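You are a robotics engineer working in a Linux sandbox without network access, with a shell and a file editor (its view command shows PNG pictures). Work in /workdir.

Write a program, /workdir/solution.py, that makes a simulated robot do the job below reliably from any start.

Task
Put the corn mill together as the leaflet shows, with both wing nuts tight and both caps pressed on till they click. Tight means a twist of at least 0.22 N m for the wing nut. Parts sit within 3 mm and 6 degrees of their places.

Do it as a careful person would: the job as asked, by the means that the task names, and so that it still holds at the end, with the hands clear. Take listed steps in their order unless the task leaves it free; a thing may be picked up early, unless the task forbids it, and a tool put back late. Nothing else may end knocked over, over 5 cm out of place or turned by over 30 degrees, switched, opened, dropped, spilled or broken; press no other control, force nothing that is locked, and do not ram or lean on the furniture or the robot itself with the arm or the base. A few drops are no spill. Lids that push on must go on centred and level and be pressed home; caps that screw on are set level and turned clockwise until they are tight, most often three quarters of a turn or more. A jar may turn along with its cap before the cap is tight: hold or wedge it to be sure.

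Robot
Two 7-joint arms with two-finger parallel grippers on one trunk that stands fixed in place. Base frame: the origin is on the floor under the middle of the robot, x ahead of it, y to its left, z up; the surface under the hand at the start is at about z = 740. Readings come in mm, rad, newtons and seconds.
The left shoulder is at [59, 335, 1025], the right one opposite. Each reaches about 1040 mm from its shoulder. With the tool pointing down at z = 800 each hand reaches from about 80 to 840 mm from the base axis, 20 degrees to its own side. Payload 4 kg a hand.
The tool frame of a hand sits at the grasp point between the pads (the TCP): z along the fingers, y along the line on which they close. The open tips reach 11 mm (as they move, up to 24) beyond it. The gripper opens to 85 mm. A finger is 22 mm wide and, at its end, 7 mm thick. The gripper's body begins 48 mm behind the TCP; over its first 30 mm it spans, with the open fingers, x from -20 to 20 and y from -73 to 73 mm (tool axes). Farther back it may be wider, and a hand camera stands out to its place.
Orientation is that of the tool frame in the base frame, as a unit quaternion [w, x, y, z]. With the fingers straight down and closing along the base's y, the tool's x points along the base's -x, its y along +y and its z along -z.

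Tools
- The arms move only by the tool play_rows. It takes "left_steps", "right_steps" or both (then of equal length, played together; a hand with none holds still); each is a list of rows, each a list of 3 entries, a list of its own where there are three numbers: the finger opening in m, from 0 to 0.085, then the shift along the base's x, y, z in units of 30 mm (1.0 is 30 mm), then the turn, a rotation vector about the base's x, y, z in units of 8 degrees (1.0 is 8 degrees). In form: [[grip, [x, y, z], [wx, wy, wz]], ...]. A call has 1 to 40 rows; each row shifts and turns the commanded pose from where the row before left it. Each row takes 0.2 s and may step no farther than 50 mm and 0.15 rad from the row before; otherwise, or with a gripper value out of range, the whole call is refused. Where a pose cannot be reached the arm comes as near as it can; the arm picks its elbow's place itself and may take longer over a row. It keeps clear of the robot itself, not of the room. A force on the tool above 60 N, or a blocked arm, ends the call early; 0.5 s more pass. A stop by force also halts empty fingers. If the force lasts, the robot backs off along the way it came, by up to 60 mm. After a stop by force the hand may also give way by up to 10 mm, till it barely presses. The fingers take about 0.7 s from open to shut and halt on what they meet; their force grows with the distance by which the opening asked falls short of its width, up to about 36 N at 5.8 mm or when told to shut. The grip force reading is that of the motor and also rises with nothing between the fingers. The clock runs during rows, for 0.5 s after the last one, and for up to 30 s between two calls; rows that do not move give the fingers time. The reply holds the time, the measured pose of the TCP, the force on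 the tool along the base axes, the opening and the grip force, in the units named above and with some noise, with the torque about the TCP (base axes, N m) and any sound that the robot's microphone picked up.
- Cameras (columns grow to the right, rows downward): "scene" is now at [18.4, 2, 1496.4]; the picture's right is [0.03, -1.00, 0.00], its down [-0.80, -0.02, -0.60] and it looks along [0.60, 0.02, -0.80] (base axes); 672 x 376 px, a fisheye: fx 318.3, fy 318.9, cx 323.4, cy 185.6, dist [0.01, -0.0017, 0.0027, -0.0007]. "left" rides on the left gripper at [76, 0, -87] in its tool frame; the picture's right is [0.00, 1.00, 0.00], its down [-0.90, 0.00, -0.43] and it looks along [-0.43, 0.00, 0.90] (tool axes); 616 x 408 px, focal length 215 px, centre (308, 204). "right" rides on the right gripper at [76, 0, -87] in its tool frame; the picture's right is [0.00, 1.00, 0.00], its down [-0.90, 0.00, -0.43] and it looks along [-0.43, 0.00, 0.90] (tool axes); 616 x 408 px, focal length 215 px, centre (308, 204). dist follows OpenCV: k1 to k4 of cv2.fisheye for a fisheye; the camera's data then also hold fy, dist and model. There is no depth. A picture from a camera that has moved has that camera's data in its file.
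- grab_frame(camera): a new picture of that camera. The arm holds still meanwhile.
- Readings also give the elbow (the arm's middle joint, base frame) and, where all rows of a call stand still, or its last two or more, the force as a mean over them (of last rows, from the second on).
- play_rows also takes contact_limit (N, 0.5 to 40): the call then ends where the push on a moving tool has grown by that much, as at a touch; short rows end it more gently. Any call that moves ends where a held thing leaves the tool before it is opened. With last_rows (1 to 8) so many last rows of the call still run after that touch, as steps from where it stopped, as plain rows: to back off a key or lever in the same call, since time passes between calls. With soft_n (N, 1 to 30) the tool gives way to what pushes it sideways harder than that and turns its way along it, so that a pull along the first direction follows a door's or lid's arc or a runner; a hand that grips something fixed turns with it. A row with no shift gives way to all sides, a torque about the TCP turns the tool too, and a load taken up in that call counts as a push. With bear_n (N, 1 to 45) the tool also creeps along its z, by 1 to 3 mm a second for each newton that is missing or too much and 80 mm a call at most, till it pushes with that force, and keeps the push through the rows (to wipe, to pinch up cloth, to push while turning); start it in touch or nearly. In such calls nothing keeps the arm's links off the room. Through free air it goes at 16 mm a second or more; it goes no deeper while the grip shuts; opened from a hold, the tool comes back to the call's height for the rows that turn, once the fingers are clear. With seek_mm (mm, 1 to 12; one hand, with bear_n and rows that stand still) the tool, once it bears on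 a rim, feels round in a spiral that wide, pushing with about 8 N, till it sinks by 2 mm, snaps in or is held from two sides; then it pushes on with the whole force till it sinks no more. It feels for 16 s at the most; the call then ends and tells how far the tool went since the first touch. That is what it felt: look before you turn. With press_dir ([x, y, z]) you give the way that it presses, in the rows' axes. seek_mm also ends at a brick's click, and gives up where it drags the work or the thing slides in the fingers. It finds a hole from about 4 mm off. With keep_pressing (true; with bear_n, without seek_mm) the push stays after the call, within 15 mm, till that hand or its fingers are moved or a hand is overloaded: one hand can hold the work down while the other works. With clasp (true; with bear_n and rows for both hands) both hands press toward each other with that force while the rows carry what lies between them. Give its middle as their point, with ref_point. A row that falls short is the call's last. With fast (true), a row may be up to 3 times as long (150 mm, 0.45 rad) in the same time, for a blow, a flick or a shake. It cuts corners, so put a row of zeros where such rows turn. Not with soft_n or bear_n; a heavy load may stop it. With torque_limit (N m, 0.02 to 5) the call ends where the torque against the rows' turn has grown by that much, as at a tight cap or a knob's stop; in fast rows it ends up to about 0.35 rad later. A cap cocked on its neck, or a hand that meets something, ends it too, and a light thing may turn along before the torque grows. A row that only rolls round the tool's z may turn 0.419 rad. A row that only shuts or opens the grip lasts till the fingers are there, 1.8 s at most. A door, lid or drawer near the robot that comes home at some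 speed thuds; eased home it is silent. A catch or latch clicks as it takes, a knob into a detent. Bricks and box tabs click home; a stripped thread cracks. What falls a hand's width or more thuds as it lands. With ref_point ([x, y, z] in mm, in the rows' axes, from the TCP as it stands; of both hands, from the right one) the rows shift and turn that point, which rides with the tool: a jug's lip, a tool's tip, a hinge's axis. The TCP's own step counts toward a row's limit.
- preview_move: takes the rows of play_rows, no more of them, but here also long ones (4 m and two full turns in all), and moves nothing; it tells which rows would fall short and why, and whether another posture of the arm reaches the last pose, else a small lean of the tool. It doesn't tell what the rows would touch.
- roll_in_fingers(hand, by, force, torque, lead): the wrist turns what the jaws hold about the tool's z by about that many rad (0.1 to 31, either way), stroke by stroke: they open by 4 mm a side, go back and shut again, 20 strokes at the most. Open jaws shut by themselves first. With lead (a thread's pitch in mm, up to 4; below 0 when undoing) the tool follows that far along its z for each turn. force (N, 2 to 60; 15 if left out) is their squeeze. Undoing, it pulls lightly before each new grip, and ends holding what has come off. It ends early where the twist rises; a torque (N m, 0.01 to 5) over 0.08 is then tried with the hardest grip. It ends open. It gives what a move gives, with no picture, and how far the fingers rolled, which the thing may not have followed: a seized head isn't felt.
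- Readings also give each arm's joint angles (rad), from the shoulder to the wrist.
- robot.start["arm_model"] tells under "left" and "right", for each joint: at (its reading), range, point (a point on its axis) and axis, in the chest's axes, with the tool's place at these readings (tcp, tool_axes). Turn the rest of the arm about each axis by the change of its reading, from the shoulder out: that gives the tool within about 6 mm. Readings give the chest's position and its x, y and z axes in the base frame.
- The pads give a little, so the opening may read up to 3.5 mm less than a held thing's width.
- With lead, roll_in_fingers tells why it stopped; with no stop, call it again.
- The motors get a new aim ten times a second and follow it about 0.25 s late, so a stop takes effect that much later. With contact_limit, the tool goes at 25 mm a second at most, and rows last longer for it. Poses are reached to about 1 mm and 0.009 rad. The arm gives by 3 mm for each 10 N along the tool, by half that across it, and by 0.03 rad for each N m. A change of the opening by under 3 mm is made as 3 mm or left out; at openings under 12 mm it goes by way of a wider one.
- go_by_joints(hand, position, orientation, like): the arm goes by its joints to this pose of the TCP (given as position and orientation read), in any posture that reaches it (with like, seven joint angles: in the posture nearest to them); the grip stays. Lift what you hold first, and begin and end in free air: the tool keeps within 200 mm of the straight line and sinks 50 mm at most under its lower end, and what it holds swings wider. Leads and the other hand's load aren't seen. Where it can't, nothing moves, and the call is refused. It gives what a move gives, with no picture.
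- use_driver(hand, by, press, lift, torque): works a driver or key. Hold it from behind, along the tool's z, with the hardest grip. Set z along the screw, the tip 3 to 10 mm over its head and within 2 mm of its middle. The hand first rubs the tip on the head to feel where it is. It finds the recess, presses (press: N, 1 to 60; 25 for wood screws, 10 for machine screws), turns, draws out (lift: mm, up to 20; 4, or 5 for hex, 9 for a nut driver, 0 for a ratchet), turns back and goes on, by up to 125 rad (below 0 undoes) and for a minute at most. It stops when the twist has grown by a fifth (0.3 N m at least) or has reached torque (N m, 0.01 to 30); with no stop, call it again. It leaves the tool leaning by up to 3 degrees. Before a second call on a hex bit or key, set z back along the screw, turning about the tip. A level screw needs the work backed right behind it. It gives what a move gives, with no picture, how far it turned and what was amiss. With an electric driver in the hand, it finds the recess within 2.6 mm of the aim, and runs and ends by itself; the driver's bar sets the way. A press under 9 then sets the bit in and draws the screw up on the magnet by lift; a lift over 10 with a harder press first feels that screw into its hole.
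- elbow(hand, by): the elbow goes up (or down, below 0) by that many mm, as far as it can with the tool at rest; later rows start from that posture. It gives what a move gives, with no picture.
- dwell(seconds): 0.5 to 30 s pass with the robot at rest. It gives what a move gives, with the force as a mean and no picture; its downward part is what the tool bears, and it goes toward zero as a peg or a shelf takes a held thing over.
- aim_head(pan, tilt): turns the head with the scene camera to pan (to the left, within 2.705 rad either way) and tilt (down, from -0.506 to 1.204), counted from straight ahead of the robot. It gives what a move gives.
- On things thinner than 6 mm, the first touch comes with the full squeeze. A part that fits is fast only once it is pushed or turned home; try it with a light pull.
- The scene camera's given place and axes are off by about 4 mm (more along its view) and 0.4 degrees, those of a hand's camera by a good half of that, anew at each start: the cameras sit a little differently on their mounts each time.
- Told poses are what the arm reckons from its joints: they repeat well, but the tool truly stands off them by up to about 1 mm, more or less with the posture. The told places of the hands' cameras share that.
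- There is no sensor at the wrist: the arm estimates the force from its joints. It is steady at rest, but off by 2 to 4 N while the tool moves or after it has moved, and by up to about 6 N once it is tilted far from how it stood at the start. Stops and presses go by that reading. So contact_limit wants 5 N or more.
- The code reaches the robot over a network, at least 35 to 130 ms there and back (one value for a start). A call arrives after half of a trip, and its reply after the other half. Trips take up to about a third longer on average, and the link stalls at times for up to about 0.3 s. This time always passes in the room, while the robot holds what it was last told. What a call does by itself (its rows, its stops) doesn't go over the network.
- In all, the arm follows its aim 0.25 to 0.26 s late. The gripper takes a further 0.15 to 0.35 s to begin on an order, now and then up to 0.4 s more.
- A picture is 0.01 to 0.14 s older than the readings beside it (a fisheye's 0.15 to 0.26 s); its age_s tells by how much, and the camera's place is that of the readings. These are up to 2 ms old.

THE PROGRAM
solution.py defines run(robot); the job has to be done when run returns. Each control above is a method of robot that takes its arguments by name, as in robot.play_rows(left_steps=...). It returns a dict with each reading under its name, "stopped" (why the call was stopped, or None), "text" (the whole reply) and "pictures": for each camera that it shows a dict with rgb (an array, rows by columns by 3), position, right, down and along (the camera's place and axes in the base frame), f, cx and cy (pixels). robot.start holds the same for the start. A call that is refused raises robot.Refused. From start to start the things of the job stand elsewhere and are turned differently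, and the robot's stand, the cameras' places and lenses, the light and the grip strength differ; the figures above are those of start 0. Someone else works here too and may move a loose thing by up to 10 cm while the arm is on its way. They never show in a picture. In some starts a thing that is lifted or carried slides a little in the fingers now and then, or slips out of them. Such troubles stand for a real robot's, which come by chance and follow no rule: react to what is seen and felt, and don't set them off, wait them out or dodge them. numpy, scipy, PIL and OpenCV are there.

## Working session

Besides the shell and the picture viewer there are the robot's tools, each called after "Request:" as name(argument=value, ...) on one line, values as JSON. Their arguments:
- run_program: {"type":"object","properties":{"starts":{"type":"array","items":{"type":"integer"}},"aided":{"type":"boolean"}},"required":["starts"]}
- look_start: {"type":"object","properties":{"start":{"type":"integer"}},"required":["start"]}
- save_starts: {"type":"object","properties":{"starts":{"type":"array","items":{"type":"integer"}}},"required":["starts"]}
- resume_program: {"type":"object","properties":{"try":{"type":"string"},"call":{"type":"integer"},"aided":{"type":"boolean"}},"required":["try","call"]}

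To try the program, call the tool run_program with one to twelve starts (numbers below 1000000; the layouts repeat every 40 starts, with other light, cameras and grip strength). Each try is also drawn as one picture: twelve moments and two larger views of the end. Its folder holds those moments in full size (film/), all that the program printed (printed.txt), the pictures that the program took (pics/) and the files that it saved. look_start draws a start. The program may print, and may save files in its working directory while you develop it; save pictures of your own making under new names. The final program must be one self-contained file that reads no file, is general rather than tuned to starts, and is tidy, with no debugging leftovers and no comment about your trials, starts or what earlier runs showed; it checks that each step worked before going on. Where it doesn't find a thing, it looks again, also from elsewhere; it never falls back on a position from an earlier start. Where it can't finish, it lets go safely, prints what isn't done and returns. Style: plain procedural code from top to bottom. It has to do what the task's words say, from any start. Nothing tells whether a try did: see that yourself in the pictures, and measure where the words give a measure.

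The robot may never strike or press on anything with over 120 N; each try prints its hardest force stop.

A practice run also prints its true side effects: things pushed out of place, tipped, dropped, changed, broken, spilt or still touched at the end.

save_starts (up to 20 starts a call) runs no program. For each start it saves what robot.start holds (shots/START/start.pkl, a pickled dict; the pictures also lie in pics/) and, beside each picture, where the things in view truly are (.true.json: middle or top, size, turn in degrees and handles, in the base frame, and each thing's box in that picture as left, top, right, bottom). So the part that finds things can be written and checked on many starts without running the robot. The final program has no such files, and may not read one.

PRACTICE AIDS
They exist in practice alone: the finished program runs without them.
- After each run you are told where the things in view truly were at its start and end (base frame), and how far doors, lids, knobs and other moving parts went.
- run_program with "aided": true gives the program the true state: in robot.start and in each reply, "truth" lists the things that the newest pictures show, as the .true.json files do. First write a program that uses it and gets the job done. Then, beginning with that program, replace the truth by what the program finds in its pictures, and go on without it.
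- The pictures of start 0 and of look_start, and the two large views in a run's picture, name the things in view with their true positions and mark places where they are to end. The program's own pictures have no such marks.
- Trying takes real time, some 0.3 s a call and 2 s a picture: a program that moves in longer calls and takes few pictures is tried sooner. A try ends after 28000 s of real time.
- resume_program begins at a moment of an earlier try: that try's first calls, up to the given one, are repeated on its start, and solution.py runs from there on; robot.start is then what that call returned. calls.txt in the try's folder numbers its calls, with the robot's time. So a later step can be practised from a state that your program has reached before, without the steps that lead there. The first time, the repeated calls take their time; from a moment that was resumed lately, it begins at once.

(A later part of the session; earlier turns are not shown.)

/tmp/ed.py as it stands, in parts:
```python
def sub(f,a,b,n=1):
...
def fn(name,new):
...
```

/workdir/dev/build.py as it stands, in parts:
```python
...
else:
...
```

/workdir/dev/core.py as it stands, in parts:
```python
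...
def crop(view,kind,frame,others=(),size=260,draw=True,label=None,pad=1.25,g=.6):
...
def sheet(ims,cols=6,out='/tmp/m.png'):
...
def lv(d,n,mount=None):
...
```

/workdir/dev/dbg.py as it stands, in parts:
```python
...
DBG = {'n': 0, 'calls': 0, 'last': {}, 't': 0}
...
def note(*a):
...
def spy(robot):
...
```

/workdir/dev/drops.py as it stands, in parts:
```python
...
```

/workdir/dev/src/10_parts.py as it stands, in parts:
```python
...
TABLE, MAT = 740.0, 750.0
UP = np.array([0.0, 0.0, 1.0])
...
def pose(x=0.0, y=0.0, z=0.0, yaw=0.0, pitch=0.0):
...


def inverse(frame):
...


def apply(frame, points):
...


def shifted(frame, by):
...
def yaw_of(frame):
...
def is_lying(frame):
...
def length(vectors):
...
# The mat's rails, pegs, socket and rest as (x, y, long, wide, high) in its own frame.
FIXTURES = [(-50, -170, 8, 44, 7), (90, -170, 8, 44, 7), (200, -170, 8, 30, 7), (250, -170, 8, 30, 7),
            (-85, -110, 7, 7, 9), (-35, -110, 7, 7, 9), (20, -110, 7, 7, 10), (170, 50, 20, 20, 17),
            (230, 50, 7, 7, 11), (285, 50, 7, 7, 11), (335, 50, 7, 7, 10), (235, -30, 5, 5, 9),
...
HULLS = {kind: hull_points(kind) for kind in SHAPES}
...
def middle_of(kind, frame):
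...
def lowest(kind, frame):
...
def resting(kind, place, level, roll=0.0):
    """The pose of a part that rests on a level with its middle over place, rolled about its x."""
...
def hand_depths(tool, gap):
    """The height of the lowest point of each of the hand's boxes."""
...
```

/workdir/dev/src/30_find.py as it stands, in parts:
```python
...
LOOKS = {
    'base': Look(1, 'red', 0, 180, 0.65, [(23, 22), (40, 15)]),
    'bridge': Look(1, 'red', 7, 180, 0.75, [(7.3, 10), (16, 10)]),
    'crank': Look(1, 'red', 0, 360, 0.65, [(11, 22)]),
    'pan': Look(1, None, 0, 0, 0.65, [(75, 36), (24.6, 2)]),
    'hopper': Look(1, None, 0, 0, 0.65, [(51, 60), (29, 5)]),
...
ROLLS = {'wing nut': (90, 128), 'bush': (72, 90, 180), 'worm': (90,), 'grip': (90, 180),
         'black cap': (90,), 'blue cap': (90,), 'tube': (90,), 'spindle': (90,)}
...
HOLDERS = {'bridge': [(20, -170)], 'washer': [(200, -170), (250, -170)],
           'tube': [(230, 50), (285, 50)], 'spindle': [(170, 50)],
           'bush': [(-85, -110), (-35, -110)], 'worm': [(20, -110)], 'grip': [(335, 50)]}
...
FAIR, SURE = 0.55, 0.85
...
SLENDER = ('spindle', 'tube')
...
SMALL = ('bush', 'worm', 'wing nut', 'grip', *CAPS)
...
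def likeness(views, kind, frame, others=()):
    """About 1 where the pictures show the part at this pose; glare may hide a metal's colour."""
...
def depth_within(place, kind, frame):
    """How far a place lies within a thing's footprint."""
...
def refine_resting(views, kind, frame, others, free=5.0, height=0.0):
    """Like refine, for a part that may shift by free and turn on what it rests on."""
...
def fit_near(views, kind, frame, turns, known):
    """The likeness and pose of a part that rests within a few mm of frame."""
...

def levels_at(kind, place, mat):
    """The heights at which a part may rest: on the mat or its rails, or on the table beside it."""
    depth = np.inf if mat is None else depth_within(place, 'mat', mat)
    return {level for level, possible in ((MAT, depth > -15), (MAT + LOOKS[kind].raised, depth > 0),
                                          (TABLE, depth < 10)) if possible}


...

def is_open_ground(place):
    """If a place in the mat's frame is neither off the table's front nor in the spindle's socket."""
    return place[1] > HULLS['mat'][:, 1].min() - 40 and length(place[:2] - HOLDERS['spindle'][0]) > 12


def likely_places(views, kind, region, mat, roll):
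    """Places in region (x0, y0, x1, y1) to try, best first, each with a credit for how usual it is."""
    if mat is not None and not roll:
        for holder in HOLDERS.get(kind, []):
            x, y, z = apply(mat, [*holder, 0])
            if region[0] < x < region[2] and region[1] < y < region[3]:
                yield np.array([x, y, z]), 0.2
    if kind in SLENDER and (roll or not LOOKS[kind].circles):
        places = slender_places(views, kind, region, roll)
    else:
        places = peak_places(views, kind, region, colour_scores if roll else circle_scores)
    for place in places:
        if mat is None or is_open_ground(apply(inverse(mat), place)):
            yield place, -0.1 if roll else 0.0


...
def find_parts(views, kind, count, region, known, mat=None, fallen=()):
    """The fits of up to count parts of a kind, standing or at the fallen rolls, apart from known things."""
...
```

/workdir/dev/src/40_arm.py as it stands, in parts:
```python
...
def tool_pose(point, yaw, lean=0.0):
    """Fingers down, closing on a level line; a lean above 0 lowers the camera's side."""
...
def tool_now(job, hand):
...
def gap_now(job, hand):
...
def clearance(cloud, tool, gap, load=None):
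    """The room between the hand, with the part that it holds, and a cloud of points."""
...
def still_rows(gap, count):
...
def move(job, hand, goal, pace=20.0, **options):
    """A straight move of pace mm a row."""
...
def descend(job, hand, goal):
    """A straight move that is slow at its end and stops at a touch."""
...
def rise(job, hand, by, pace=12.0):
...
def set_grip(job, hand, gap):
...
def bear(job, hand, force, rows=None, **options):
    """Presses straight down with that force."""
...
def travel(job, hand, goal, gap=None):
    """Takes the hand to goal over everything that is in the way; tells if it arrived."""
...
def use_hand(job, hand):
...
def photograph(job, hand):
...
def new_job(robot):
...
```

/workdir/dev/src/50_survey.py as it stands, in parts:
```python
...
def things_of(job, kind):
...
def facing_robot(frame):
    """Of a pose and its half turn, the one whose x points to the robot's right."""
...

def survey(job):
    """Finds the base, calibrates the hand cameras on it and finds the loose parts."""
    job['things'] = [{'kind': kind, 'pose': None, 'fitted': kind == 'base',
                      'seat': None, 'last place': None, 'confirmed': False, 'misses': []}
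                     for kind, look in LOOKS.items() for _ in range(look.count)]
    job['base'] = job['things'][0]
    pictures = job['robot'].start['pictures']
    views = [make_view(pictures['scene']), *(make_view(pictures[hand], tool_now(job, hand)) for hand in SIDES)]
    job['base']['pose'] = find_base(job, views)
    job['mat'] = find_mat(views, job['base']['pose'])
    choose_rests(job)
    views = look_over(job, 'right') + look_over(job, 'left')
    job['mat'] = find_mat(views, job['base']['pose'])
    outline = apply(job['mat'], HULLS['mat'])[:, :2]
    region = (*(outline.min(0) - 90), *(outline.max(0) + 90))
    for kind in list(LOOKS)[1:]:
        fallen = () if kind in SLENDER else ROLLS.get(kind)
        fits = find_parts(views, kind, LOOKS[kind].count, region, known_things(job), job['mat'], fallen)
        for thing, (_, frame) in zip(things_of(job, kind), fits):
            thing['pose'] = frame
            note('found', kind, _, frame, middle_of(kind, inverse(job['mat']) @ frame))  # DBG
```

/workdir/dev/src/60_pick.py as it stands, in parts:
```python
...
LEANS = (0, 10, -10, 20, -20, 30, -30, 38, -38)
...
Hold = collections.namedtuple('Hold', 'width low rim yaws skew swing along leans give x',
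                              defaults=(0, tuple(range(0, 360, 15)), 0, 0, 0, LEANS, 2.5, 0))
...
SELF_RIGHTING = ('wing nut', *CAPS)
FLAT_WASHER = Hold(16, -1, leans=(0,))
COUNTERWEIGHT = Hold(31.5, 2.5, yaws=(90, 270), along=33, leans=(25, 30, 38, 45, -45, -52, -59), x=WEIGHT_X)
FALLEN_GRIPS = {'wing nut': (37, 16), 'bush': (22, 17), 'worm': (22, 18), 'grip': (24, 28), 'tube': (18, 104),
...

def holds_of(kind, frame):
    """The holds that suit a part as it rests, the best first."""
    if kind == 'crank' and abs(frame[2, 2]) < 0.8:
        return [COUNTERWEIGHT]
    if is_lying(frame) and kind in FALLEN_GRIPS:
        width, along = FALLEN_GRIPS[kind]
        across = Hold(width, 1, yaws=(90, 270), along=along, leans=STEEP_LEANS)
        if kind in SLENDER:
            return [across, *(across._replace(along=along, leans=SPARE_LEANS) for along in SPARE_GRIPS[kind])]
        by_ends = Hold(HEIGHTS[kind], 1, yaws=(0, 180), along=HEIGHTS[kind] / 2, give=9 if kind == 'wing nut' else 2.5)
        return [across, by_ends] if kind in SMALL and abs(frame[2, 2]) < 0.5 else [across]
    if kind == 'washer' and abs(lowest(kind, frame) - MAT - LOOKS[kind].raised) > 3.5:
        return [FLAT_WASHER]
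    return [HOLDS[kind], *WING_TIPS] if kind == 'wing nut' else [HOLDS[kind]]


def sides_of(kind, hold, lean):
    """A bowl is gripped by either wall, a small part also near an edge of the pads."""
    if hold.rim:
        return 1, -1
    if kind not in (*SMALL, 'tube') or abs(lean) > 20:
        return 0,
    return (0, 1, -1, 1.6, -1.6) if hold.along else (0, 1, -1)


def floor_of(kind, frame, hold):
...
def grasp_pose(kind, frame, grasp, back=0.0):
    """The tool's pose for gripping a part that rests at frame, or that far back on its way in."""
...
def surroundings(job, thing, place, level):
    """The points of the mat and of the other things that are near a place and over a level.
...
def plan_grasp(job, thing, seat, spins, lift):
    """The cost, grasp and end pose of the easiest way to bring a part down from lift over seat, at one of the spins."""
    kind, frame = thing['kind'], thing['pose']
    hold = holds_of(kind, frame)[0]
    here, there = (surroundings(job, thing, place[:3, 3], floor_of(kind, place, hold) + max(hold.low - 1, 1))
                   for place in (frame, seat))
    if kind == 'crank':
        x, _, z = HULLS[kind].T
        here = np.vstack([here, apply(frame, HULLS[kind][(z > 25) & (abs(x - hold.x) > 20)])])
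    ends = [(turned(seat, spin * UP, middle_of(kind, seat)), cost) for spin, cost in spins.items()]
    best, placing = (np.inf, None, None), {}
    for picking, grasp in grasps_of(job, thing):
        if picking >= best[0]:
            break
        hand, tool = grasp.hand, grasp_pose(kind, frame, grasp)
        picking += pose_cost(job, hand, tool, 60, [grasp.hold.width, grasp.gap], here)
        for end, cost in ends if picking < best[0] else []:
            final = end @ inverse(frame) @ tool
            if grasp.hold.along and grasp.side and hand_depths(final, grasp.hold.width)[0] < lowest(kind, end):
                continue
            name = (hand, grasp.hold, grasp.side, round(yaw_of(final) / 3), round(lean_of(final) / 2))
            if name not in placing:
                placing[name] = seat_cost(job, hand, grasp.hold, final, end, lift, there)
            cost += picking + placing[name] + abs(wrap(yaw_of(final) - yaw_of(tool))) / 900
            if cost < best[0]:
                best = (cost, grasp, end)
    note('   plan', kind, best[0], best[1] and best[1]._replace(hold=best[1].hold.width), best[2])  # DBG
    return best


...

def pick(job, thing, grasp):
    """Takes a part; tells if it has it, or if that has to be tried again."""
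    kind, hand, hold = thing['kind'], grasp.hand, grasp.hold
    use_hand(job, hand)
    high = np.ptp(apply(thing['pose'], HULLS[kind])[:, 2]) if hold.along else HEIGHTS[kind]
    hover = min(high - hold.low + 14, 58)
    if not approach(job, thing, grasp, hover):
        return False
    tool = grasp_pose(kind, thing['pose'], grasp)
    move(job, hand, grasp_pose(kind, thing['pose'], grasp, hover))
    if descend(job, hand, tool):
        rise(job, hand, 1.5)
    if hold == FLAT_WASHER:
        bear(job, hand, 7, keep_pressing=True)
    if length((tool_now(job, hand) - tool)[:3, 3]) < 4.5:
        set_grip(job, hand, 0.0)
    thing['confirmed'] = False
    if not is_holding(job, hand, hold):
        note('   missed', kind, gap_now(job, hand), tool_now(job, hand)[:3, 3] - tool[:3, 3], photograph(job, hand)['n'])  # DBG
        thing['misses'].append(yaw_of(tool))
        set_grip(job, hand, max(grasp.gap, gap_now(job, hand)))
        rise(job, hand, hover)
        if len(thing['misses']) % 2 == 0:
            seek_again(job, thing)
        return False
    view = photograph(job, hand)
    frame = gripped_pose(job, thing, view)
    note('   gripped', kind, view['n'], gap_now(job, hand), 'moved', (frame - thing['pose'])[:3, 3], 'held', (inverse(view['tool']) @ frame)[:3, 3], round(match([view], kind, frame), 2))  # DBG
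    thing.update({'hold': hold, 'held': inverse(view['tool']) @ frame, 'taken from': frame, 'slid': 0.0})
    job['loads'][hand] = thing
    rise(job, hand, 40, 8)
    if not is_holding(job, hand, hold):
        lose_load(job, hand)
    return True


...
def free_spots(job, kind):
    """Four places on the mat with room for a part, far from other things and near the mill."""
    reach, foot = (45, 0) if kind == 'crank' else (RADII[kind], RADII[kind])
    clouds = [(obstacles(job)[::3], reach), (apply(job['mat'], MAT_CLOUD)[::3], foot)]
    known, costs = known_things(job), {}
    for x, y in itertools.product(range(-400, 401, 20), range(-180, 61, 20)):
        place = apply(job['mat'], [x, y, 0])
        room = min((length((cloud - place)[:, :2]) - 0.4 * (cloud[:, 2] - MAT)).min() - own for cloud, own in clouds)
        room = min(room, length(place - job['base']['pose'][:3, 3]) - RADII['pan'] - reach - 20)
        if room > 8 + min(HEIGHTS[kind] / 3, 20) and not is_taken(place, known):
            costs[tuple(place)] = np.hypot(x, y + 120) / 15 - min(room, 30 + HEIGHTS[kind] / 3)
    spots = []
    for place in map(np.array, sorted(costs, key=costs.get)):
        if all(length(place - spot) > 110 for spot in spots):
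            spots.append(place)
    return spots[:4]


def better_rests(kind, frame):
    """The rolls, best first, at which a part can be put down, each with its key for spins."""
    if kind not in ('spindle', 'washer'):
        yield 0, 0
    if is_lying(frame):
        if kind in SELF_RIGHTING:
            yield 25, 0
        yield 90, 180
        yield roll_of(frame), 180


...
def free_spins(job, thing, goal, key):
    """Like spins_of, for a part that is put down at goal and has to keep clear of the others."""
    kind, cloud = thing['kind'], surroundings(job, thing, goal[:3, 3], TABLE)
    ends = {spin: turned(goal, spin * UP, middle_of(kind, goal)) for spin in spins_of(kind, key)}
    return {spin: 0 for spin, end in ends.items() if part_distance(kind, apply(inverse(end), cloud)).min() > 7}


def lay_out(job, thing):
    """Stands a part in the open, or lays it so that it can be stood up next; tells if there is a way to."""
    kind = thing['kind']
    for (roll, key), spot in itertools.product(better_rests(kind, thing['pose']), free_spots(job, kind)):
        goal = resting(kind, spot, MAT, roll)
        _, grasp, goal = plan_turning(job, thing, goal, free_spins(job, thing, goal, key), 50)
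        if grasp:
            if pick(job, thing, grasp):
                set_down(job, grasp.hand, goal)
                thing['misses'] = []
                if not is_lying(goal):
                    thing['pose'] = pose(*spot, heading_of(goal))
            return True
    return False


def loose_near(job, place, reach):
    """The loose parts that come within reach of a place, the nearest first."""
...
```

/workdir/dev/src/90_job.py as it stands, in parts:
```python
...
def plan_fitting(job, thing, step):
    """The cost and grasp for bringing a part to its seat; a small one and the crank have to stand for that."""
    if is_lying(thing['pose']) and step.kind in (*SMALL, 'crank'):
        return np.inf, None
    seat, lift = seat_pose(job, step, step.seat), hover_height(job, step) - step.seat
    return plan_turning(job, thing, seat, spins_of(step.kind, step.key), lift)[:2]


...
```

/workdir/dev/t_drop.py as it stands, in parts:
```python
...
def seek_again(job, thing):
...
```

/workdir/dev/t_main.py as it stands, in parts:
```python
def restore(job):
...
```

```bash
cd /workdir/dev; export OMP_NUM_THREADS=1; python3 - <<'E'
from ed import *
sub('50', '''def survey(job):''', '''def find_loose_parts(job, views):
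    for thing in job['things'][1:]:
        thing['pose'] = None
    outline = apply(job['mat'], HULLS['mat'])[:, :2]
    region = (*(outline.min(0) - 90), *(outline.max(0) + 90))
    for kind in list(LOOKS)[1:]:
        fallen = () if kind in SLENDER else ROLLS.get(kind)
        fits = find_parts(views, kind, LOOKS[kind].count, region, known_things(job), job['mat'], fallen)
        for thing, (_, frame) in zip(things_of(job, kind), fits):
            thing['pose'] = frame
            note('found', kind, _, frame, middle_of(kind, inverse(job['mat']) @ frame))  # DBG


def on_holders(job, mat):
    """How many parts stand on their holders if the mat has this pose."""
    return sum(length((inverse(mat) @ frame)[:2, 3] - holder) < 4
               for kind, frame in known_things(job) for holder in HOLDERS.get(kind, []))


def survey(job):''')
s=open('src/50_survey.py').read();i=s.rindex("    outline = apply(job['mat']")
open('src/50_survey.py','w').write(s[:i]+'''    find_loose_parts(job, views)
    hints = [facing_robot(frame) @ inverse(pose(*HOLDERS[kind][0], frame[2, 3] - MAT))
             for kind, frame in known_things(job) if kind == 'bridge']
    mat = max([job['base']['pose'], *hints], key=lambda frame: on_holders(job, frame))
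    if on_holders(job, mat) > on_holders(job, job['mat']) + 2:
        note('MAT MOVED', job['mat'], mat)  # DBG
        job['mat'] = mat
        find_loose_parts(job, views)
''')
E
cat > t_x.py <<'E'
def run(robot):
    robot = spy(robot); job = new_job(robot); restore(job)
    thing = [t for t in things_of(job, 'washer') if t['pose'] is None][0]
    hand = 'right'; use_hand(job, hand)
    home = place = np.array([440, -76, MAT])
    def true(near): return min((t for t in DBG['last']['truth'] if t['name'] == 'washer'), key=lambda t: length(np.array(t['centre']) - near), default=None)
    for force, gaps, lean, off in TESTS:
        if not travel(job, hand, tool_pose(place + 45 * UP, 180), 24): print('no way'); return
        v = photograph(job, hand); t = true(place)
        if not t or length(np.array(t['centre']) - home) > 60 or t['centre'][2] > 753: print('gone', t); return
        place = refine_resting([v], 'washer', pose(*t['centre'][:2], MAT), [], 1.0)[:3, 3]
        tool = tool_pose([*place[:2], MAT - 1], 180, lean) @ pose(x=-11 * np.sign(lean), z=-24)
        tool = shifted(tool, apply(pose(yaw=180), [off * np.sign(lean), 0, 0]))
        if clearance(surroundings(job, thing, place, MAT + 1), tool, 22) < 2: print('skip'); return
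        move(job, hand, shifted(tool, 10 * UP)); descend(job, hand, tool)
        bear(job, hand, abs(force), keep_pressing=True)
        z = tool_now(job, hand)[2, 3]; out = [z - tool[2, 3] - 1]
        for gap in gaps:
            if gap < 0: rise(job, hand, -gap, 2)
            elif force > 0 and gap: bear(job, hand, force, still_rows(gap, 6), keep_pressing=True)
            else: set_grip(job, hand, gap)
            out += [gap_now(job, hand), tool_now(job, hand)[2, 3] - z]
        rise(job, hand, 12, 3); move(job, hand, shifted(job['aims'][hand], (home - place)), 6); rise(job, hand, 50, 30)
        v = photograph(job, hand); now = tool_now(job, hand); t = true(home + 30 * UP)
        print(force, gaps, lean, off, '|', *np.array(out).round(1), '|', gap_now(job, hand), job['reply'][hand + '_gripper_force'], v['n'], t and (*(np.array(t['centre']) - apply(now, [11 * np.sign(lean), 0, 24])).round().astype(int).tolist(), t['tilt']))
        if not t: return
        if t['centre'][2] > 780:
            tool = shifted(tool, home - place)
            move(job, hand, shifted(tool, 10 * UP)); descend(job, hand, shifted(tool, 2 * UP)); set_grip(job, hand, 30); rise(job, hand, 20)
        place = np.array([*t['centre'][:2], MAT])
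TESTS = [(8, (18.2, 14.5), lean, off) for lean in (8, -12, 16) for off in (-1.5, -3, -4.5)]
TESTS += [(f, g, -12, -2.5) for f, g in ((4, (18.2, 14.5)), (15, (18.2, 14.5)), (25, (18.2, 14.5)), (-8, (18.2, 14.5)), (8, (18.6, 15.4)), (8, (18.2, 13)), (8, (14.5,)), (8, (18.2, 14.5, -8, 0)))]
TESTS += [(f, g, l, o) for f, g, l, o in ((20, (18.2, 15), 0, 0), (8, (18.6, 15.4), 0, 0), (8, (18.2, 14.5), -25, -2), (8, (18.2, 14.5), -35, -1), (8, (18.2, 14.5), -45, 0))]
TESTS *= 2
E
python3 build.py from=028_start53:11_2 t_main.py t_x.py
```

```text
resume 028_start53 call 400
2696 lines
```

Request:
resume_program(try="028_start53", call=400, aided=true)

```text
start 53: the program ran to its end; ended at 1541 s after 489 calls; force stops 0; side effects: none; picture: runs/032_start53/film.png
truly, at the start (base frame, mm): corn mill base middle [606.0, 47.0, 832.0], turned 93.0 degrees; masa pan middle [682.0, 447.0, 768.0], turned 52.0 degrees; furrowed bed stone middle [619.0, 259.0, 769.0], turned -92.0 degrees; bronze bush middle [504.0, 154.0, 760.0], turned -60.0 degrees; bronze bush middle [500.0, 216.0, 760.0], turned -52.0 degrees; steel spindle middle [619.0, -109.0, 822.0], turned -92.0 degrees; runner stone middle [501.0, 437.0, 769.0], turned -175.0 degrees; feed worm middle [463.0, 69.0, 765.0], turned 70.0 degrees; corn hopper middle [417.0, 297.0, 780.0], turned -176.0 degrees; spacer tube middle [618.0, -169.0, 811.0], turned -92.0 degrees; spacer tube middle [616.0, -224.0, 811.0], turned -92.0 degrees; bridge bar middle [405.0, 49.0, 762.0], turned -92.0 degrees; washer middle [399.0, -131.0, 758.0], turned -92.0 degrees; washer middle [397.0, -181.0, 758.0], turned -92.0 degrees; crank arm middle [537.0, -189.0, 788.0], turned -92.0 degrees; wooden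 crank grip middle [517.0, -314.0, 772.0], turned 144.0 degrees
truly, at the end (base frame, mm): corn mill base middle [606.0, 47.0, 832.0], turned 93.0 degrees; masa pan middle [604.0, 47.0, 784.0], turned 68.0 degrees; furrowed bed stone middle [606.0, 47.0, 793.0], turned -89.0 degrees; bronze bush middle [605.0, 47.0, 896.0], turned -37.0 degrees; bronze bush middle [606.0, 47.0, 810.0], turned 22.0 degrees; steel spindle middle [606.0, 47.0, 870.0], turned -88.0 degrees; runner stone middle [605.0, 46.0, 817.0], turned -88.0 degrees; feed worm middle [606.0, 47.0, 852.0], turned 132.0 degrees; corn hopper middle [606.0, 46.0, 852.0], turned 163.0 degrees; spacer tube middle [600.0, 145.0, 827.0], turned -103.0 degrees; spacer tube middle [611.0, -50.0, 827.0], turned -89.0 degrees; bridge bar middle [605.0, 48.0, 893.0], turned 93.0 degrees; washer middle [443.0, -76.0, 751.0], turned -62.0 degrees; washer middle [397.0, -181.0, 758.0], turned -92.0 degrees; crank arm middle [537.0, -189.0, 788.0], turned -92.0 degrees; wooden crank grip middle [517.0, -314.0, 772.0], turned 144.0 degrees
, 0, 0, 0)
8 (18.2, 14.5) -12 -4.5 | -0.3 18.4 0.2 14.3 0.2 | 13.9 4.4 145 (4, 1, 1, 0)
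8 (18.2, 14.5) 16 -1.5 | -0.2 18.7 0.2 15.0 0.4 | 15.0 0.0 147 (-1, 2, -58, 0)
8 (18.2, 14.5) 16 -3 | -0.1 18.0 0.0 13.9 0.2 | 13.9 4.8 149 (-4, 1, 0, 0)
8 (18.2, 14.5) 16 -4.5 | -0.2 18.0 0.2 13.6 0.3 | 13.6 4.1 151 (-5, 0, 1, 0)
4 (18.2, 14.5) -12 -2.5 | -0.3 18.4 0.2 14.3 0.3 | 14.3 0.5 153 (3, 0, 1, 0)
15 (18.2, 14.5) -12 -2.5 | -0.1 18.7 0.0 15.0 0.2 | 14.3 3.3 155 (1, 0, 0, 1)
25 (18.2, 14.5) -12 -2.5 | -0.2 15.3 0.3 15.3 0.3 | 15.0 0.0 157 (2, 0, -50, 0)
-8 (18.2, 14.5) -12 -2.5 | -0.2 18.4 0.3 14.3 0.2 | 14.3 0.3 159 (2, 1, 1, 0)
8 (18.6, 15.4) -12 -2.5 | -0.3 18.7 0.3 15.0 0.4 | 15.0 0.1 161 (2, 1, -58, 0)
8 (18.2, 13) -12 -2.5 | -0.3 18.4 0.1 14.3 0.5 | 14.3 14.4 163 (3, 0, 1, 0)
8 (14.5,) -12 -2.5 | -0.3 14.3 0.4 | 14.3 0.0 165 (2, 0, -60, 0)
8 (18.2, 14.5, -8, 0) -12 -2.5 | -0.3 19.0 0.4 14.3 0.4 14.3 4.7 2.0 4.5 | 0.0 27.5 167 (3, -1, -66, 0)
20 (18.2, 15) 0 0 | -0.3 17.7 0.3 15.6 0.8 | 15.0 0.0 169 (0, -1, -53, 0)
8 (18.6, 15.4) 0 0 | -0.1 19.0 0.2 16.3 0.1 | 16.0 0.3 171 (1, -3, -59, 0)
8 (18.2, 14.5) -25 -2 | -0.3 18.0 0.3 14.3 0.3 | 13.9 6.5 173 (3, 1, 0, 1)
8 (18.2, 14.5) -35 -1 | -0.1 17.7 0.0 15.0 0.1 | 15.0 6.9 175 (1, 0, 1, 1)
8 (18.2, 14.5) -45 0 | -0.1 17.7 0.1 15.0 0.1 | 15.0 7.4 177 (0, 0, 0, 0)
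8 (18.2, 14.5) 8 -1.5 | -0.1 18.0 0.1 15.0 0.1 | 14.3 6.6 179 (-2, 0, 1, 1)
8 (18.2, 14.5) 8 -3 | -0.3 18.0 0.3 14.3 0.3 | 15.3 0.2 181 (-4, 0, -57, 0)
8 (18.2, 14.5) 8 -4.5 | -0.1 18.4 0.2 13.9 0.1 | 13.9 4.1 183 (-6, 0, 0, 0)
8 (18.2, 14.5) -12 -1.5 | -0.1 17.7 0.0 15.0 0.1 | 15.0 0.0 185 (0, 1, -59, 0)
8 (18.2, 14.5) -12 -3 | -0.3 18.4 0.4 14.3 0.3 | 14.3 4.7 187 (3, 0, 0, 0)
8 (18.2, 14.5) -12 -4.5 | -0.1 17.7 0.1 14.3 0.1 | 13.9 5.8 189 (4, 1, 1, 0)
8 (18.2, 14.5) 16 -1.5 | -0.3 18.0 0.4 14.3 0.4 | 14.3 6.1 191 (-3, 0, 1, 0)
8 (18.2, 14.5) 16 -3 | -0.4 18.4 0.3 13.9 0.6 | 15.6 0.0 193 (-5, 0, -59, 0)
8 (18.2, 14.5) 16 -4.5 | -0.2 18.0 0.2 13.6 0.1 | 15.6 0.1 195 (-7, -1, -58, 0)
4 (18.2, 14.5) -12 -2.5 | -0.1 18.0 0.2 15.3 0.3 | 15.3 0.1 197 (1, 0, -61, 0)
15 (18.2, 14.5) -12 -2.5 | -0.3 18.7 0.5 15.0 0.5 | 15.0 3.6 199 (2, 0, 1, 0)
25 (18.2, 14.5) -12 -2.5 | -0.3 18.4 0.3 15.3 0.4 | 15.0 0.0 201 (2, 0, -49, 0)
-8 (18.2, 14.5) -12 -2.5 | -0.3 18.4 0.3 14.3 0.4 | 15.6 0.0 203 (4, 1, -57, 0)
8 (18.6, 15.4) -12 -2.5 | -0.2 18.7 0.2 14.3 0.1 | 16.0 0.2 205 (4, 0, -58, 0)
8 (18.2, 13) -12 -2.5 | -0.2 18.4 0.2 13.3 1.2 | 13.6 0.0 207 (5, 0, -59, 0)
skip
```

```bash
cd /workdir/dev; export OMP_NUM_THREADS=1; sed -i '/^TESTS/d' t_x.py; sed -i "s/print(force, gaps, lean, off, '|', \*np.array(out).round(1), '|',/print(force, gaps[-1], lean, off, '|',/" t_x.py; sed -i "s/ v\['n'\], t and/ t and/; s/print('skip'); return/print('skip'); continue/" t_x.py; cat >> t_x.py <<'E'
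TESTS = [(f, g, l, o) for f, g in ((8, (18.2, 14)), (-8, (18.2, 14)), (12, (18.2, 13.5))) for l, o in ((-30, -1), (-30, -3), (-38, -1), (-38, -2.5), (30, -2), (-45, -1), (20, -2.5), (-38, 0.5), (-30, -2))]
E
python3 build.py from=028_start53:11_2 t_main.py t_x.py
```

```text
resume 028_start53 call 400
2693 lines
```

Request:
resume_program(try="028_start53", call=400, aided=true)

```text
start 53: the program ran to its end; ended at 1033 s after 99 calls; force stops 0; side effects: none; picture: runs/033_start53/film.png
truly, at the start (base frame, mm): corn mill base middle [606.0, 47.0, 832.0], turned 93.0 degrees; masa pan middle [682.0, 447.0, 768.0], turned 52.0 degrees; furrowed bed stone middle [619.0, 259.0, 769.0], turned -92.0 degrees; bronze bush middle [504.0, 154.0, 760.0], turned -60.0 degrees; bronze bush middle [500.0, 216.0, 760.0], turned -52.0 degrees; steel spindle middle [619.0, -109.0, 822.0], turned -92.0 degrees; runner stone middle [501.0, 437.0, 769.0], turned -175.0 degrees; feed worm middle [463.0, 69.0, 765.0], turned 70.0 degrees; corn hopper middle [417.0, 297.0, 780.0], turned -176.0 degrees; spacer tube middle [618.0, -169.0, 811.0], turned -92.0 degrees; spacer tube middle [616.0, -224.0, 811.0], turned -92.0 degrees; bridge bar middle [405.0, 49.0, 762.0], turned -92.0 degrees; washer middle [399.0, -131.0, 758.0], turned -92.0 degrees; washer middle [397.0, -181.0, 758.0], turned -92.0 degrees; crank arm middle [537.0, -189.0, 788.0], turned -92.0 degrees; wooden crank grip middle [517.0, -314.0, 772.0], turned 144.0 degrees
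truly, at the end (base frame, mm): corn mill base middle [606.0, 47.0, 832.0], turned 93.0 degrees; masa pan middle [604.0, 47.0, 784.0], turned 68.0 degrees; furrowed bed stone middle [605.0, 47.0, 793.0], turned -89.0 degrees; bronze bush middle [605.0, 48.0, 896.0], turned -37.0 degrees; bronze bush middle [605.0, 47.0, 810.0], turned 22.0 degrees; steel spindle middle [605.0, 47.0, 870.0], turned -88.0 degrees; runner stone middle [605.0, 46.0, 817.0], turned -88.0 degrees; feed worm middle [605.0, 47.0, 852.0], turned 131.0 degrees; corn hopper middle [606.0, 46.0, 852.0], turned 163.0 degrees; spacer tube middle [600.0, 145.0, 827.0], turned -103.0 degrees; spacer tube middle [610.0, -50.0, 827.0], turned -89.0 degrees; bridge bar middle [605.0, 48.0, 893.0], turned 93.0 degrees; washer middle [453.0, -78.0, 751.0], turned -47.0 degrees; washer middle [397.0, -181.0, 758.0], turned -92.0 degrees; crank arm middle [537.0, -189.0, 788.0], turned -92.0 degrees; wooden crank grip middle [517.0, -314.0, 772.0], turned 144.0 degrees
8 14 -30 -1 | 13.6 0.2 (4, 0, -59, 0)
8 14 -30 -3 | 14.3 0.0 (7, 0, -59, 0)
8 14 -38 -1 | 14.3 0.1 (14, -2, -59, 0)
skip
skip
skip
skip
skip
skip
skip
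skip
skip
skip
skip
skip
skip
skip
skip
skip
skip
skip
skip
skip
skip
skip
skip
skip
```

```bash
cd /workdir/dev; export OMP_NUM_THREADS=1; head -5 /workdir/runs/032_start53/printed.txt; grep "bear" /workdir/runs/033_start53/log.txt | cut -c1-130 | head -9; grep "bear" /workdir/runs/032_start53/log.txt | cut -c1-130 | sed -n 55,63p; cat > t17.py <<'E'
from core import *
ims=[]
for d,ns in (('032',(145,149,173,175,177)),('033',(134,135,136,137,138))):
    for n in ns:
        v=lv(f'/workdir/runs/{d}_start53',n);t=min((t for t in v['truth'] if t['name']=='washer'),key=lambda t:length(t['centre']-v['tool'][:3,3]))
        f=pose(*t['centre'])@pose(z=-1)
        if d=='033': f=refine_resting([v],'washer',f,[],1.0);print(n,t['centre'],f[:3,3])
        ims.append(crop(v,'washer',f,pad=2.6,size=200,draw=d=='033',label=str(n)))
sheet(ims,5)
E
python3 t17.py
```

```text
8 (18.2, 14.5) 8 -1.5 | -0.3 18.7 0.2 15.0 0.5 | 15.6 0.0 135 (-2, 0, -58, 0)
8 (18.2, 14.5) 8 -3 | -0.5 17.7 0.3 15.0 0.4 | 15.0 0.1 137 (-5, -1, -58, 0)
8 (18.2, 14.5) 8 -4.5 | -0.4 18.4 0.1 15.0 0.6 | 15.0 0.1 139 (-7, -1, -58, 0)
8 (18.2, 14.5) -12 -1.5 | -0.3 18.4 0.2 14.3 0.3 | 14.3 4.3 141 (1, 0, 1, 0)
8 (18.2, 14.5) -12 -3 | -0.1 18.4 0.2 14.3 0.1 | 14.3 5.1 143 (2, 0, 0, 0)
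    #406 928.3 r bear=8 keep=True [436.9 -76.9 776.2] yaw -180.0 F [-3.3 -0.3 9.3] Tz 0.11 gap 24.1 | 
    #407 930.5 r bear=8 keep=True [436.5 -76.5 776.5] yaw 179.9 F [-3. 0.8 9.1] Tz 0.06 gap 17.7 | 
    #408 932.5 r bear=8 keep=True [436.5 -76.9 776.5] yaw 179.8 F [-2.3 -2. 8.6] Tz 0.16 gap 13.9 | 
    #419 947.8 r bear=8 keep=True [437.2 -76.4 776.2] yaw 179.9 F [-1.8 -1.7 7.9] Tz 0.16 gap 24.1 | 
    #420 950.2 r bear=8 keep=True [437.4 -75.4 776.3] yaw 179.9 F [-1.6 0.9 8.9] Tz -0.01 gap 18.4 | 
    #421 952.3 r bear=8 keep=True [437.7 -75.1 776.4] yaw 179.9 F [-2.4 -0.5 8.8] Tz 0.08 gap 13.9 | 
    #432 967.3 r bear=8 keep=True [437.5 -76.2 775.7] yaw 180.0 F [-2.6 -0.7 7.9] Tz 0.14 gap 24.5 | 
    #433 969.5 r bear=8 keep=True [437.3 -75.8 775.8] yaw -180.0 F [-2.9 0.3 8. ] Tz 0.11 gap 18 | 
    #434 972.7 r bear=8 keep=True [437. -77.3 775.8] yaw -179.8 F [-4.8 -0.6 9.5] Tz 0.05 gap 14.3 | 
    #652 1231 r bear=8 keep=True [438.3 -77.5 776.1] yaw 179.8 F [-2.7 -2.3 9.9] Tz 0.19 gap 24.1 | 
    #653 1233 r bear=8 keep=True [438.4 -77.5 776.4] yaw -179.8 F [-2. -1.9 9. ] Tz 0.11 gap 18 | 
    #654 1235 r bear=8 keep=True [438.7 -77.7 776.4] yaw -179.8 F [-2.1 -2.4 7.8] Tz 0.11 gap 14.3 | 
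    #669 1256 r bear=8 keep=True [435.2 -76.1 775.9] yaw 179.9 F [-2.9 -2.1 9.7] Tz 0.19 gap 23.5 | 
    #670 1258 r bear=8 keep=True [435.3 -75.3 775.9] yaw 179.8 F [-3.7 -1. 7.4] Tz 0.19 gap 17.7 | 
    #671 1261 r bear=8 keep=True [435.2 -76.8 776. ] yaw 179.6 F [-1.6 -2. 8.5] Tz 0.14 gap 15 | 
    #686 1283 r bear=8 keep=True [430.3 -74.7 774.6] yaw -180.0 F [-4. -2.5 7.7] Tz 0.14 gap 24.1 | 
    #687 1285 r bear=8 keep=True [430.6 -75.8 774.7] yaw 179.7 F [-1.9 -3. 9.9] Tz -0.01 gap 17.7 | 
    #688 1287 r bear=8 keep=True [430.3 -74.2 774.7] yaw -179.7 F [-2.6 0.2 8. ] Tz -0.05 gap 15 | 
134 [440.0, -76.0, 751.0] [439.75 -76.66 750.  ]
135 [443.0, -76.0, 751.0] [442.86 -76.33 750.  ]
136 [443.0, -76.0, 751.0] [442.73 -76.63 750.  ]
137 [444.0, -76.0, 751.0] [443.96 -75.75 750.  ]
138 [444.0, -76.0, 751.0] [444.07 -76.25 750.  ]
```

View /tmp/m.png

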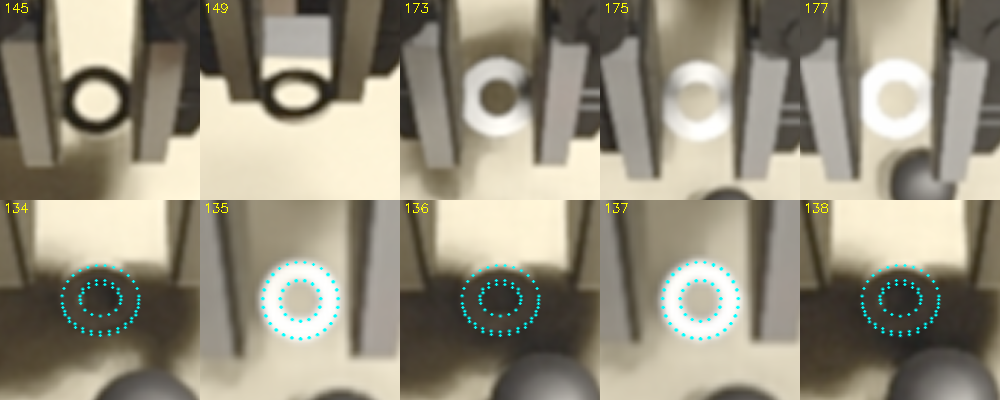

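```bash
cd /workdir/dev; export OMP_NUM_THREADS=1; python3 - <<'E'
from ed import *
sub('60', "FLAT_WASHER = Hold(16, -1, leans=(0,))\n", "FLAT_WASHER = Hold(16, -1, leans=(-12, 13), give=4)\nLEANING_WASHER = Hold(16, 0.3, yaws=(90, 270), along=0.8, leans=LEANS[:5])\n")
sub('60', '''    if kind == 'washer' and abs(lowest(kind, frame) - MAT - LOOKS[kind].raised) > 3.5:
        return [FLAT_WASHER]
''', '''    if kind == 'washer' and not is_raised(kind, frame):
        return [FLAT_WASHER if frame[2, 2] > 0.96 else LEANING_WASHER]
''')
sub('60', '''def holds_of(kind, frame):''', '''def is_raised(kind, frame):
    """If it is a washer that lies on a rail, where the finger tips can reach under it."""
    return kind == 'washer' and abs(lowest(kind, frame) - MAT - LOOKS[kind].raised) < 3.5


def holds_of(kind, frame):''')
sub('60', '''    if kind not in (*SMALL, 'tube') or abs(lean) > 20:
''', '''    if hold in (FLAT_WASHER, LEANING_WASHER):
        return (0, 1.2, -1.2) if hold.along else (1.1 * np.sign(lean),)
    if kind not in (*SMALL, 'tube') or abs(lean) > 20:
''')
sub('60', '''    here, there = (surroundings(job, thing, place[:3, 3], floor_of(kind, place, hold) + max(hold.low - 1, 1))
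                   for place in (frame, seat))
''', '''    here, there = (surroundings(job, thing, place[:3, 3], floor_of(kind, place, hold) + max(hold.low - 1, 1)
                                - 5 * is_raised(kind, place)) for place in (frame, seat))
''')
sub('60', '''            if grasp.hold.along and grasp.side and hand_depths(final, grasp.hold.width)[0] < lowest(kind, end):
''', '''            floor = lowest(kind, end) - 6 * is_raised(kind, end)
            if grasp.hold.along and grasp.side and hand_depths(final, grasp.hold.width)[0] < floor:
''')
sub('60', '''    if hold == FLAT_WASHER:
        bear(job, hand, 7, keep_pressing=True)
    if length((tool_now(job, hand) - tool)[:3, 3]) < 4.5:
        set_grip(job, hand, 0.0)
    thing['confirmed'] = False
''', '''    thing['confirmed'] = False
    if length((tool_now(job, hand) - tool)[:3, 3]) < 4.5:
        if hold == FLAT_WASHER:
            return nip(job, thing, grasp)
        set_grip(job, hand, 0.0)
''')
sub('60', '''def pick(job, thing, grasp):''', '''def take_load(job, hand, thing, hold, frame):
    thing.update({'hold': hold, 'held': inverse(tool_now(job, hand)) @ frame, 'taken from': frame, 'slid': 0.0})
    job['loads'][hand] = thing


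def nip(job, thing, grasp):
    """Lifts a flat washer by the pads' low corners, which a full squeeze would drive over it; tells if it came."""
    kind, hand, known = thing['kind'], grasp.hand, known_things(job, thing)
    for _ in range(4):
        for gap in (grasp.gap, 18.2, 14.5):
            bear(job, hand, 9, still_rows(gap, 6), keep_pressing=True)
        tool = tool_now(job, hand)
        nipped = shifted(thing['pose'], -(inverse(tool) @ thing['pose'])[1, 3] * tool[:3, 1])
        rise(job, hand, 12, 3)
        rise(job, hand, 25)
        view = photograph(job, hand)
        held = refine_resting([view], kind, view['tool'] @ inverse(tool) @ nipped, known, 1.7)
        score, left = fit_near([view], kind, nipped, (0,), known)
        note('   nip', view['n'], likeness([view], kind, held, known), score, left, job['reply'][hand + '_gripper_force'])  # DBG
        if likeness([view], kind, held, known) > score:
            take_load(job, hand, thing, grasp.hold, held)
            thing['taken from'] = nipped
            return True
        set_grip(job, hand, grasp.gap)
        if score < FAIR or length((left - thing['pose'])[:3, 3]) > 5:
            break
        thing['pose'] = left
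        descend(job, hand, grasp_pose(kind, left, grasp))
    thing['misses'].append(yaw_of(tool))
    rise(job, hand, 25)
    if len(thing['misses']) % 2 == 0:
        seek_again(job, thing)
    return False


def pick(job, thing, grasp):''')
sub('60', '''    thing.update({'hold': hold, 'held': inverse(view['tool']) @ frame, 'taken from': frame, 'slid': 0.0})
    job['loads'][hand] = thing
    rise(job, hand, 40, 8)''', '''    take_load(job, hand, thing, hold, frame)
    rise(job, hand, 40, 8)''')
sub('60', '''    reach, foot = (45, 0) if''', '''    if kind == 'washer':
        rails = [apply(job['mat'], [x, y, high]) for x, y, _, _, high in RAILS[::-1]]
        return [place for place in rails if not loose_near(job, place, 5)]
    reach, foot = (45, 0) if''')
sub('60', '''    """Four places on the mat with room for a part, far from other things and near the mill."""''', '''    """Four places on the mat with room for a part, far from other things and near the mill; rails for a washer."""''')
sub('60', '''    if kind not in ('spindle', 'washer'):
        yield 0, 0
    if is_lying(frame):
''', '''    if kind != 'spindle':
        yield 0, 0
    if is_lying(frame) and kind != 'washer':
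''')
sub('60', "surroundings(job, thing, goal[:3, 3], TABLE)\n", "surroundings(job, thing, goal[:3, 3], lowest(thing['kind'], goal) + 1)\n")
sub('60', "goal = resting(kind, spot, MAT, roll)", "goal = resting(kind, spot, spot[2], roll)")
sub('10', '''FIXTURES = [(-50, -170, 8, 44, 7), (90, -170, 8, 44, 7), (200, -170, 8, 30, 7), (250, -170, 8, 30, 7),
            (-85,''', '''RAILS = [(-50, -170, 8, 44, 7), (90, -170, 8, 44, 7), (200, -170, 8, 30, 7), (250, -170, 8, 30, 7)]
FIXTURES = [*RAILS, (-85,''')
sub('90', '''    """The cost and grasp for bringing a part to its seat; a small one and the crank have to stand for that."""
    if is_lying(thing['pose']) and step.kind in (*SMALL, 'crank'):
''', '''    """The cost and grasp for bringing a part to its seat; most fallen parts have to be laid out first."""
    lying, flat = is_lying(thing['pose']), not is_raised(step.kind, thing['pose'])
    if lying and step.kind in (*SMALL, 'crank') or flat and step.kind == 'washer':
''')
fn('levels_at', '''
def is_over(fixtures, place, margin):
    """If a place in the mat's frame is over one of the fixtures, or nearly."""
    return any(abs(place[0] - x) < long / 2 + margin and abs(place[1] - y) < wide / 2 + margin
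               for x, y, long, wide, _ in fixtures)


def levels_at(kind, place, mat):
    """The heights at which a part may rest: on the mat or its rails, or on the table beside it."""
    depth = np.inf if mat is None else depth_within(place, 'mat', mat)
    railed = is_over(RAILS, apply(inverse(mat), place), 8) if kind == 'washer' else depth > 0
    return {level for level, possible in ((MAT, depth > -15), (MAT + LOOKS[kind].raised, railed),
                                          (TABLE, depth < 10)) if possible}
''')
fn('is_open_ground', '''
def is_open_ground(kind, place):
    """If a place in the mat's frame is neither off the table's front nor on a fixture that looks like the part."""
    alike = FIXTURES[len(RAILS):] if kind == 'washer' else [SOCKET]
    return place[1] > HULLS['mat'][:, 1].min() - 40 and not is_over(alike, place, 2)
''')
sub('30', "is_open_ground(apply(inverse(mat), place))", "is_open_ground(kind, apply(inverse(mat), place))")
sub('10', "(170, 50, 20, 20, 17),", "SOCKET,")
sub('10', "FIXTURES = [*RAILS", "SOCKET = (170, 50, 20, 20, 17)\nFIXTURES = [*RAILS")
E
grep -n -B1 -A4 "^FIXTURES" src/10_parts.py; python3 drops.py 028 | cut -c1-170 | grep -v washer | head -60
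```

```text
120-SOCKET = (170, 50, 20, 20, 17)
121:FIXTURES = [*RAILS, (-85, -110, 7, 7, 9), (-35, -110, 7, 7, 9), (20, -110, 7, 7, 10), SOCKET,
122-            (230, 50, 7, 7, 11), (285, 50, 7, 7, 11), (335, 50, 7, 7, 10), (235, -30, 5, 5, 9),
123-            (320, -30, 8, 30, 15)]
124-
125-# Each part from the middle of its foot; a hole cuts the shapes that come before it.
black c 47 V16 v301 good [-59 -12 29] t6 v27 |no hand can bring black ca
black c 53 V16 v221 unseen ([106 -141 8] 0) v6 |m unseen ([158 -135 8] 0) v6 |okNone
black c 56 V16 v212 unseen ([121 -105 8] 0) v6 |m |okNone
black c 59 V16 v183 MISSED [-0 1 192] t0 v37 |black cap is not to be fou
blue ca 40 V18 v206 good [354 -146 8] t0 v6 |ok([-119.3 -363.8 -254.8] 
blue ca 44 V18 v163 unseen False v33 |blue cap is not to be foun
bridge 59 R9 v92 good [57 -218 12] t0 v6
bush 40 R2 v45 good [163 -99 10] t0 v6
bush 42 R10 v171 good [-34 -109 10] t0 v6
bush 42 R2 v39 good [-32 -79 10] t180 v6
bush 46 R2 v31 good [84 -63 10] t180 v6
bush 53 R2 v31 good [-81 -44 26] t0 v6
bush 56 R2 v31 MISSED [-56 22 31] t90 v36 |bush is not to be found 69 |X
crank 40 V15 v192 good [-261 0 38] t0 v6 |ok([ 0.3 -0.5 0.6] 0)
crank 41 R15 v166 good [254 -28 38] t0 v6
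crank 42 V15 v453 good [253 -28 38] t0 v6 |ok([-0.2 0.7 0.3] 0)
crank 44 V15 v149 good [207 -22 38] t0 v6 |ok([0.5 0.9 0.8] 0)
crank 45 V15 v254 good [385 -80 12] t90 v6 |m |m good [384 -80 12] t90 v24 |m
crank 46 V15 v291 good [-159 -161 38] t0 v6 |ok([-0.4 0.3 0.1] 0)
crank 47 V15 v287 good [447 -47 38] t0 v6 |ok([-0.8 0.6 -0.1] 0)
crank 49 V15 v214 good [-387 72 38] t0 v6 |ok([0.3 0.1 0.4] 0)
crank 51 V15 v164 good [254 -32 38] t0 v6 |ok([ 0.2 -1.2 0.1] 0)
crank 53 V15 v207 good [-131 -175 38] t0 v6 |ok([-0.5 0.7 0.2] 0)
crank 56 V15 v198 good [254 -30 38] t0 v6 |ok([-0.3 0.5 0.2] 0)
crank 59 V15 v149 good [-0 -173 19] t165 v6 good [-170 -180 19] t165 v6 |m |m
grip 42 V17 v467 good [173 8 12] t90 v30 |ok([-1. 0.2 0.4] 0)
grip 46 V17 v305 good [316 -105 22] t0 v6 good [318 -140 12] t90 v21 |ok([-1.5 0.2 -0. ] 180)
grip 49 V17 v228 MISSED [422 432 2] t90 v33 |grip is not to be found
grip 53 V17 v245 good [149 -86 12] t90 v36 |ok([ 2.2 -0.6 -0. ] 180)
grip 59 V17 v223 good [440 -191 22] t0 v6 |ok([-0.5 -0.5 -0.1] 0)
runner  42 R4 v83 good [-389 -165 19] t0 v6
runner  56 V4 v104 WRONG [-133 -53 29] t12 v36 |m MISSED [-133 -53 29] t12 v36 |runner stone is not to be 
spindle 40 R3 v61 good [100 26 41] t59 v5 |no hand can bring spindle  WRONG [100 26 41] t59 v2 |m |m WRONG [100 26 41] t59 v7 |m WRONG [100 26 41] t59 v10 |m |spindle cou
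spindle 41 R3 v37 good [170 49 72] t0 v6
spindle 42 R3 v71 good [-1 -0 120] t0 v6
spindle 44 R3 v37 good [170 53 72] t0 v18
spindle 45 R3 v41 WRONG [-45 27 56] t87 v14 |m WRONG [-45 27 56] t87 v3 |m |m |m |m |spindle could not be picke WRONG [-45 27 56] t87 v26 |m |m WRONG [-45 27 56] t87 v33 
spindle 46 R3 v55 good [170 50 72] t0 v6
spindle 47 R3 v41 good [104 14 39] t60 v9 |no hand can bring spindle  WRONG [104 14 39] t60 v45 |m WRONG [104 14 39] t60 v36 |m WRONG [104 14 39] t60 v15 |spindle could n
spindle 49 R3 v37 WRONG [133 -14 12] t98 v9 good [-199 40 6] t91 v6
spindle 51 R3 v37 good [174 53 72] t4 v27
spindle 53 R3 v47 good [156 4 72] t0 v9
spindle 56 V3 v72 good [230 101 7] t102 v12 |ok([-0.1 0.8 -0.5] 0)
spindle 59 R3 v37 good [0 -1 120] t0 v5
tube 42 R7 v135 good [162 93 9] t90 v6
tube 49 V7 v131 good [285 51 61] t0 v6 |ok([ 0.1 -0.4 -0.7] 0)
tube 49 V8 v145 good [284 -100 61] t0 v6 |ok([-0.2 -0.2 -0. ] 0)
wing nu 46 V14 v277 good [371 -132 10] t0 v6 |ok([-121.9 -278.3 -185. ] 
wing nu 49 V14 v187 good [389 -81 7] t125 v6 good [374 -166 10] t0 v6 |ok([-0.1 -0.4 0.1] 0)
worm 42 R5 v103 good [109 -99 11] t90 v6
worm 44 R5 v75 good [50 -120 11] t90 v6
worm 45 V5 v179 good [10 -60 57] t46 v33 |ok([-0.2 -1.1 0.4] 0)
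worm 46 R5 v81 good [-198 -92 11] t90 v6 good [-210 -38 11] t90 v6
worm 47 V5 v191 good [20 -110 15] t0 v6 |ok([-0.8 0.2 -0. ] 0)
worm 49 R5 v109 good [34 -135 11] t90 v6 |no hand can bring worm to  |X
worm 53 R5 v76 good [1 -1 102] t1 v15
~ 40 R1 good [-197 34 19] t0 v6
~ 41 R11 good [200 -170 8] t0 v6
~ 42 R0 good [-337 9 18] t0 v6
~ 44 R8 good [230 51 61] t0 v9
```

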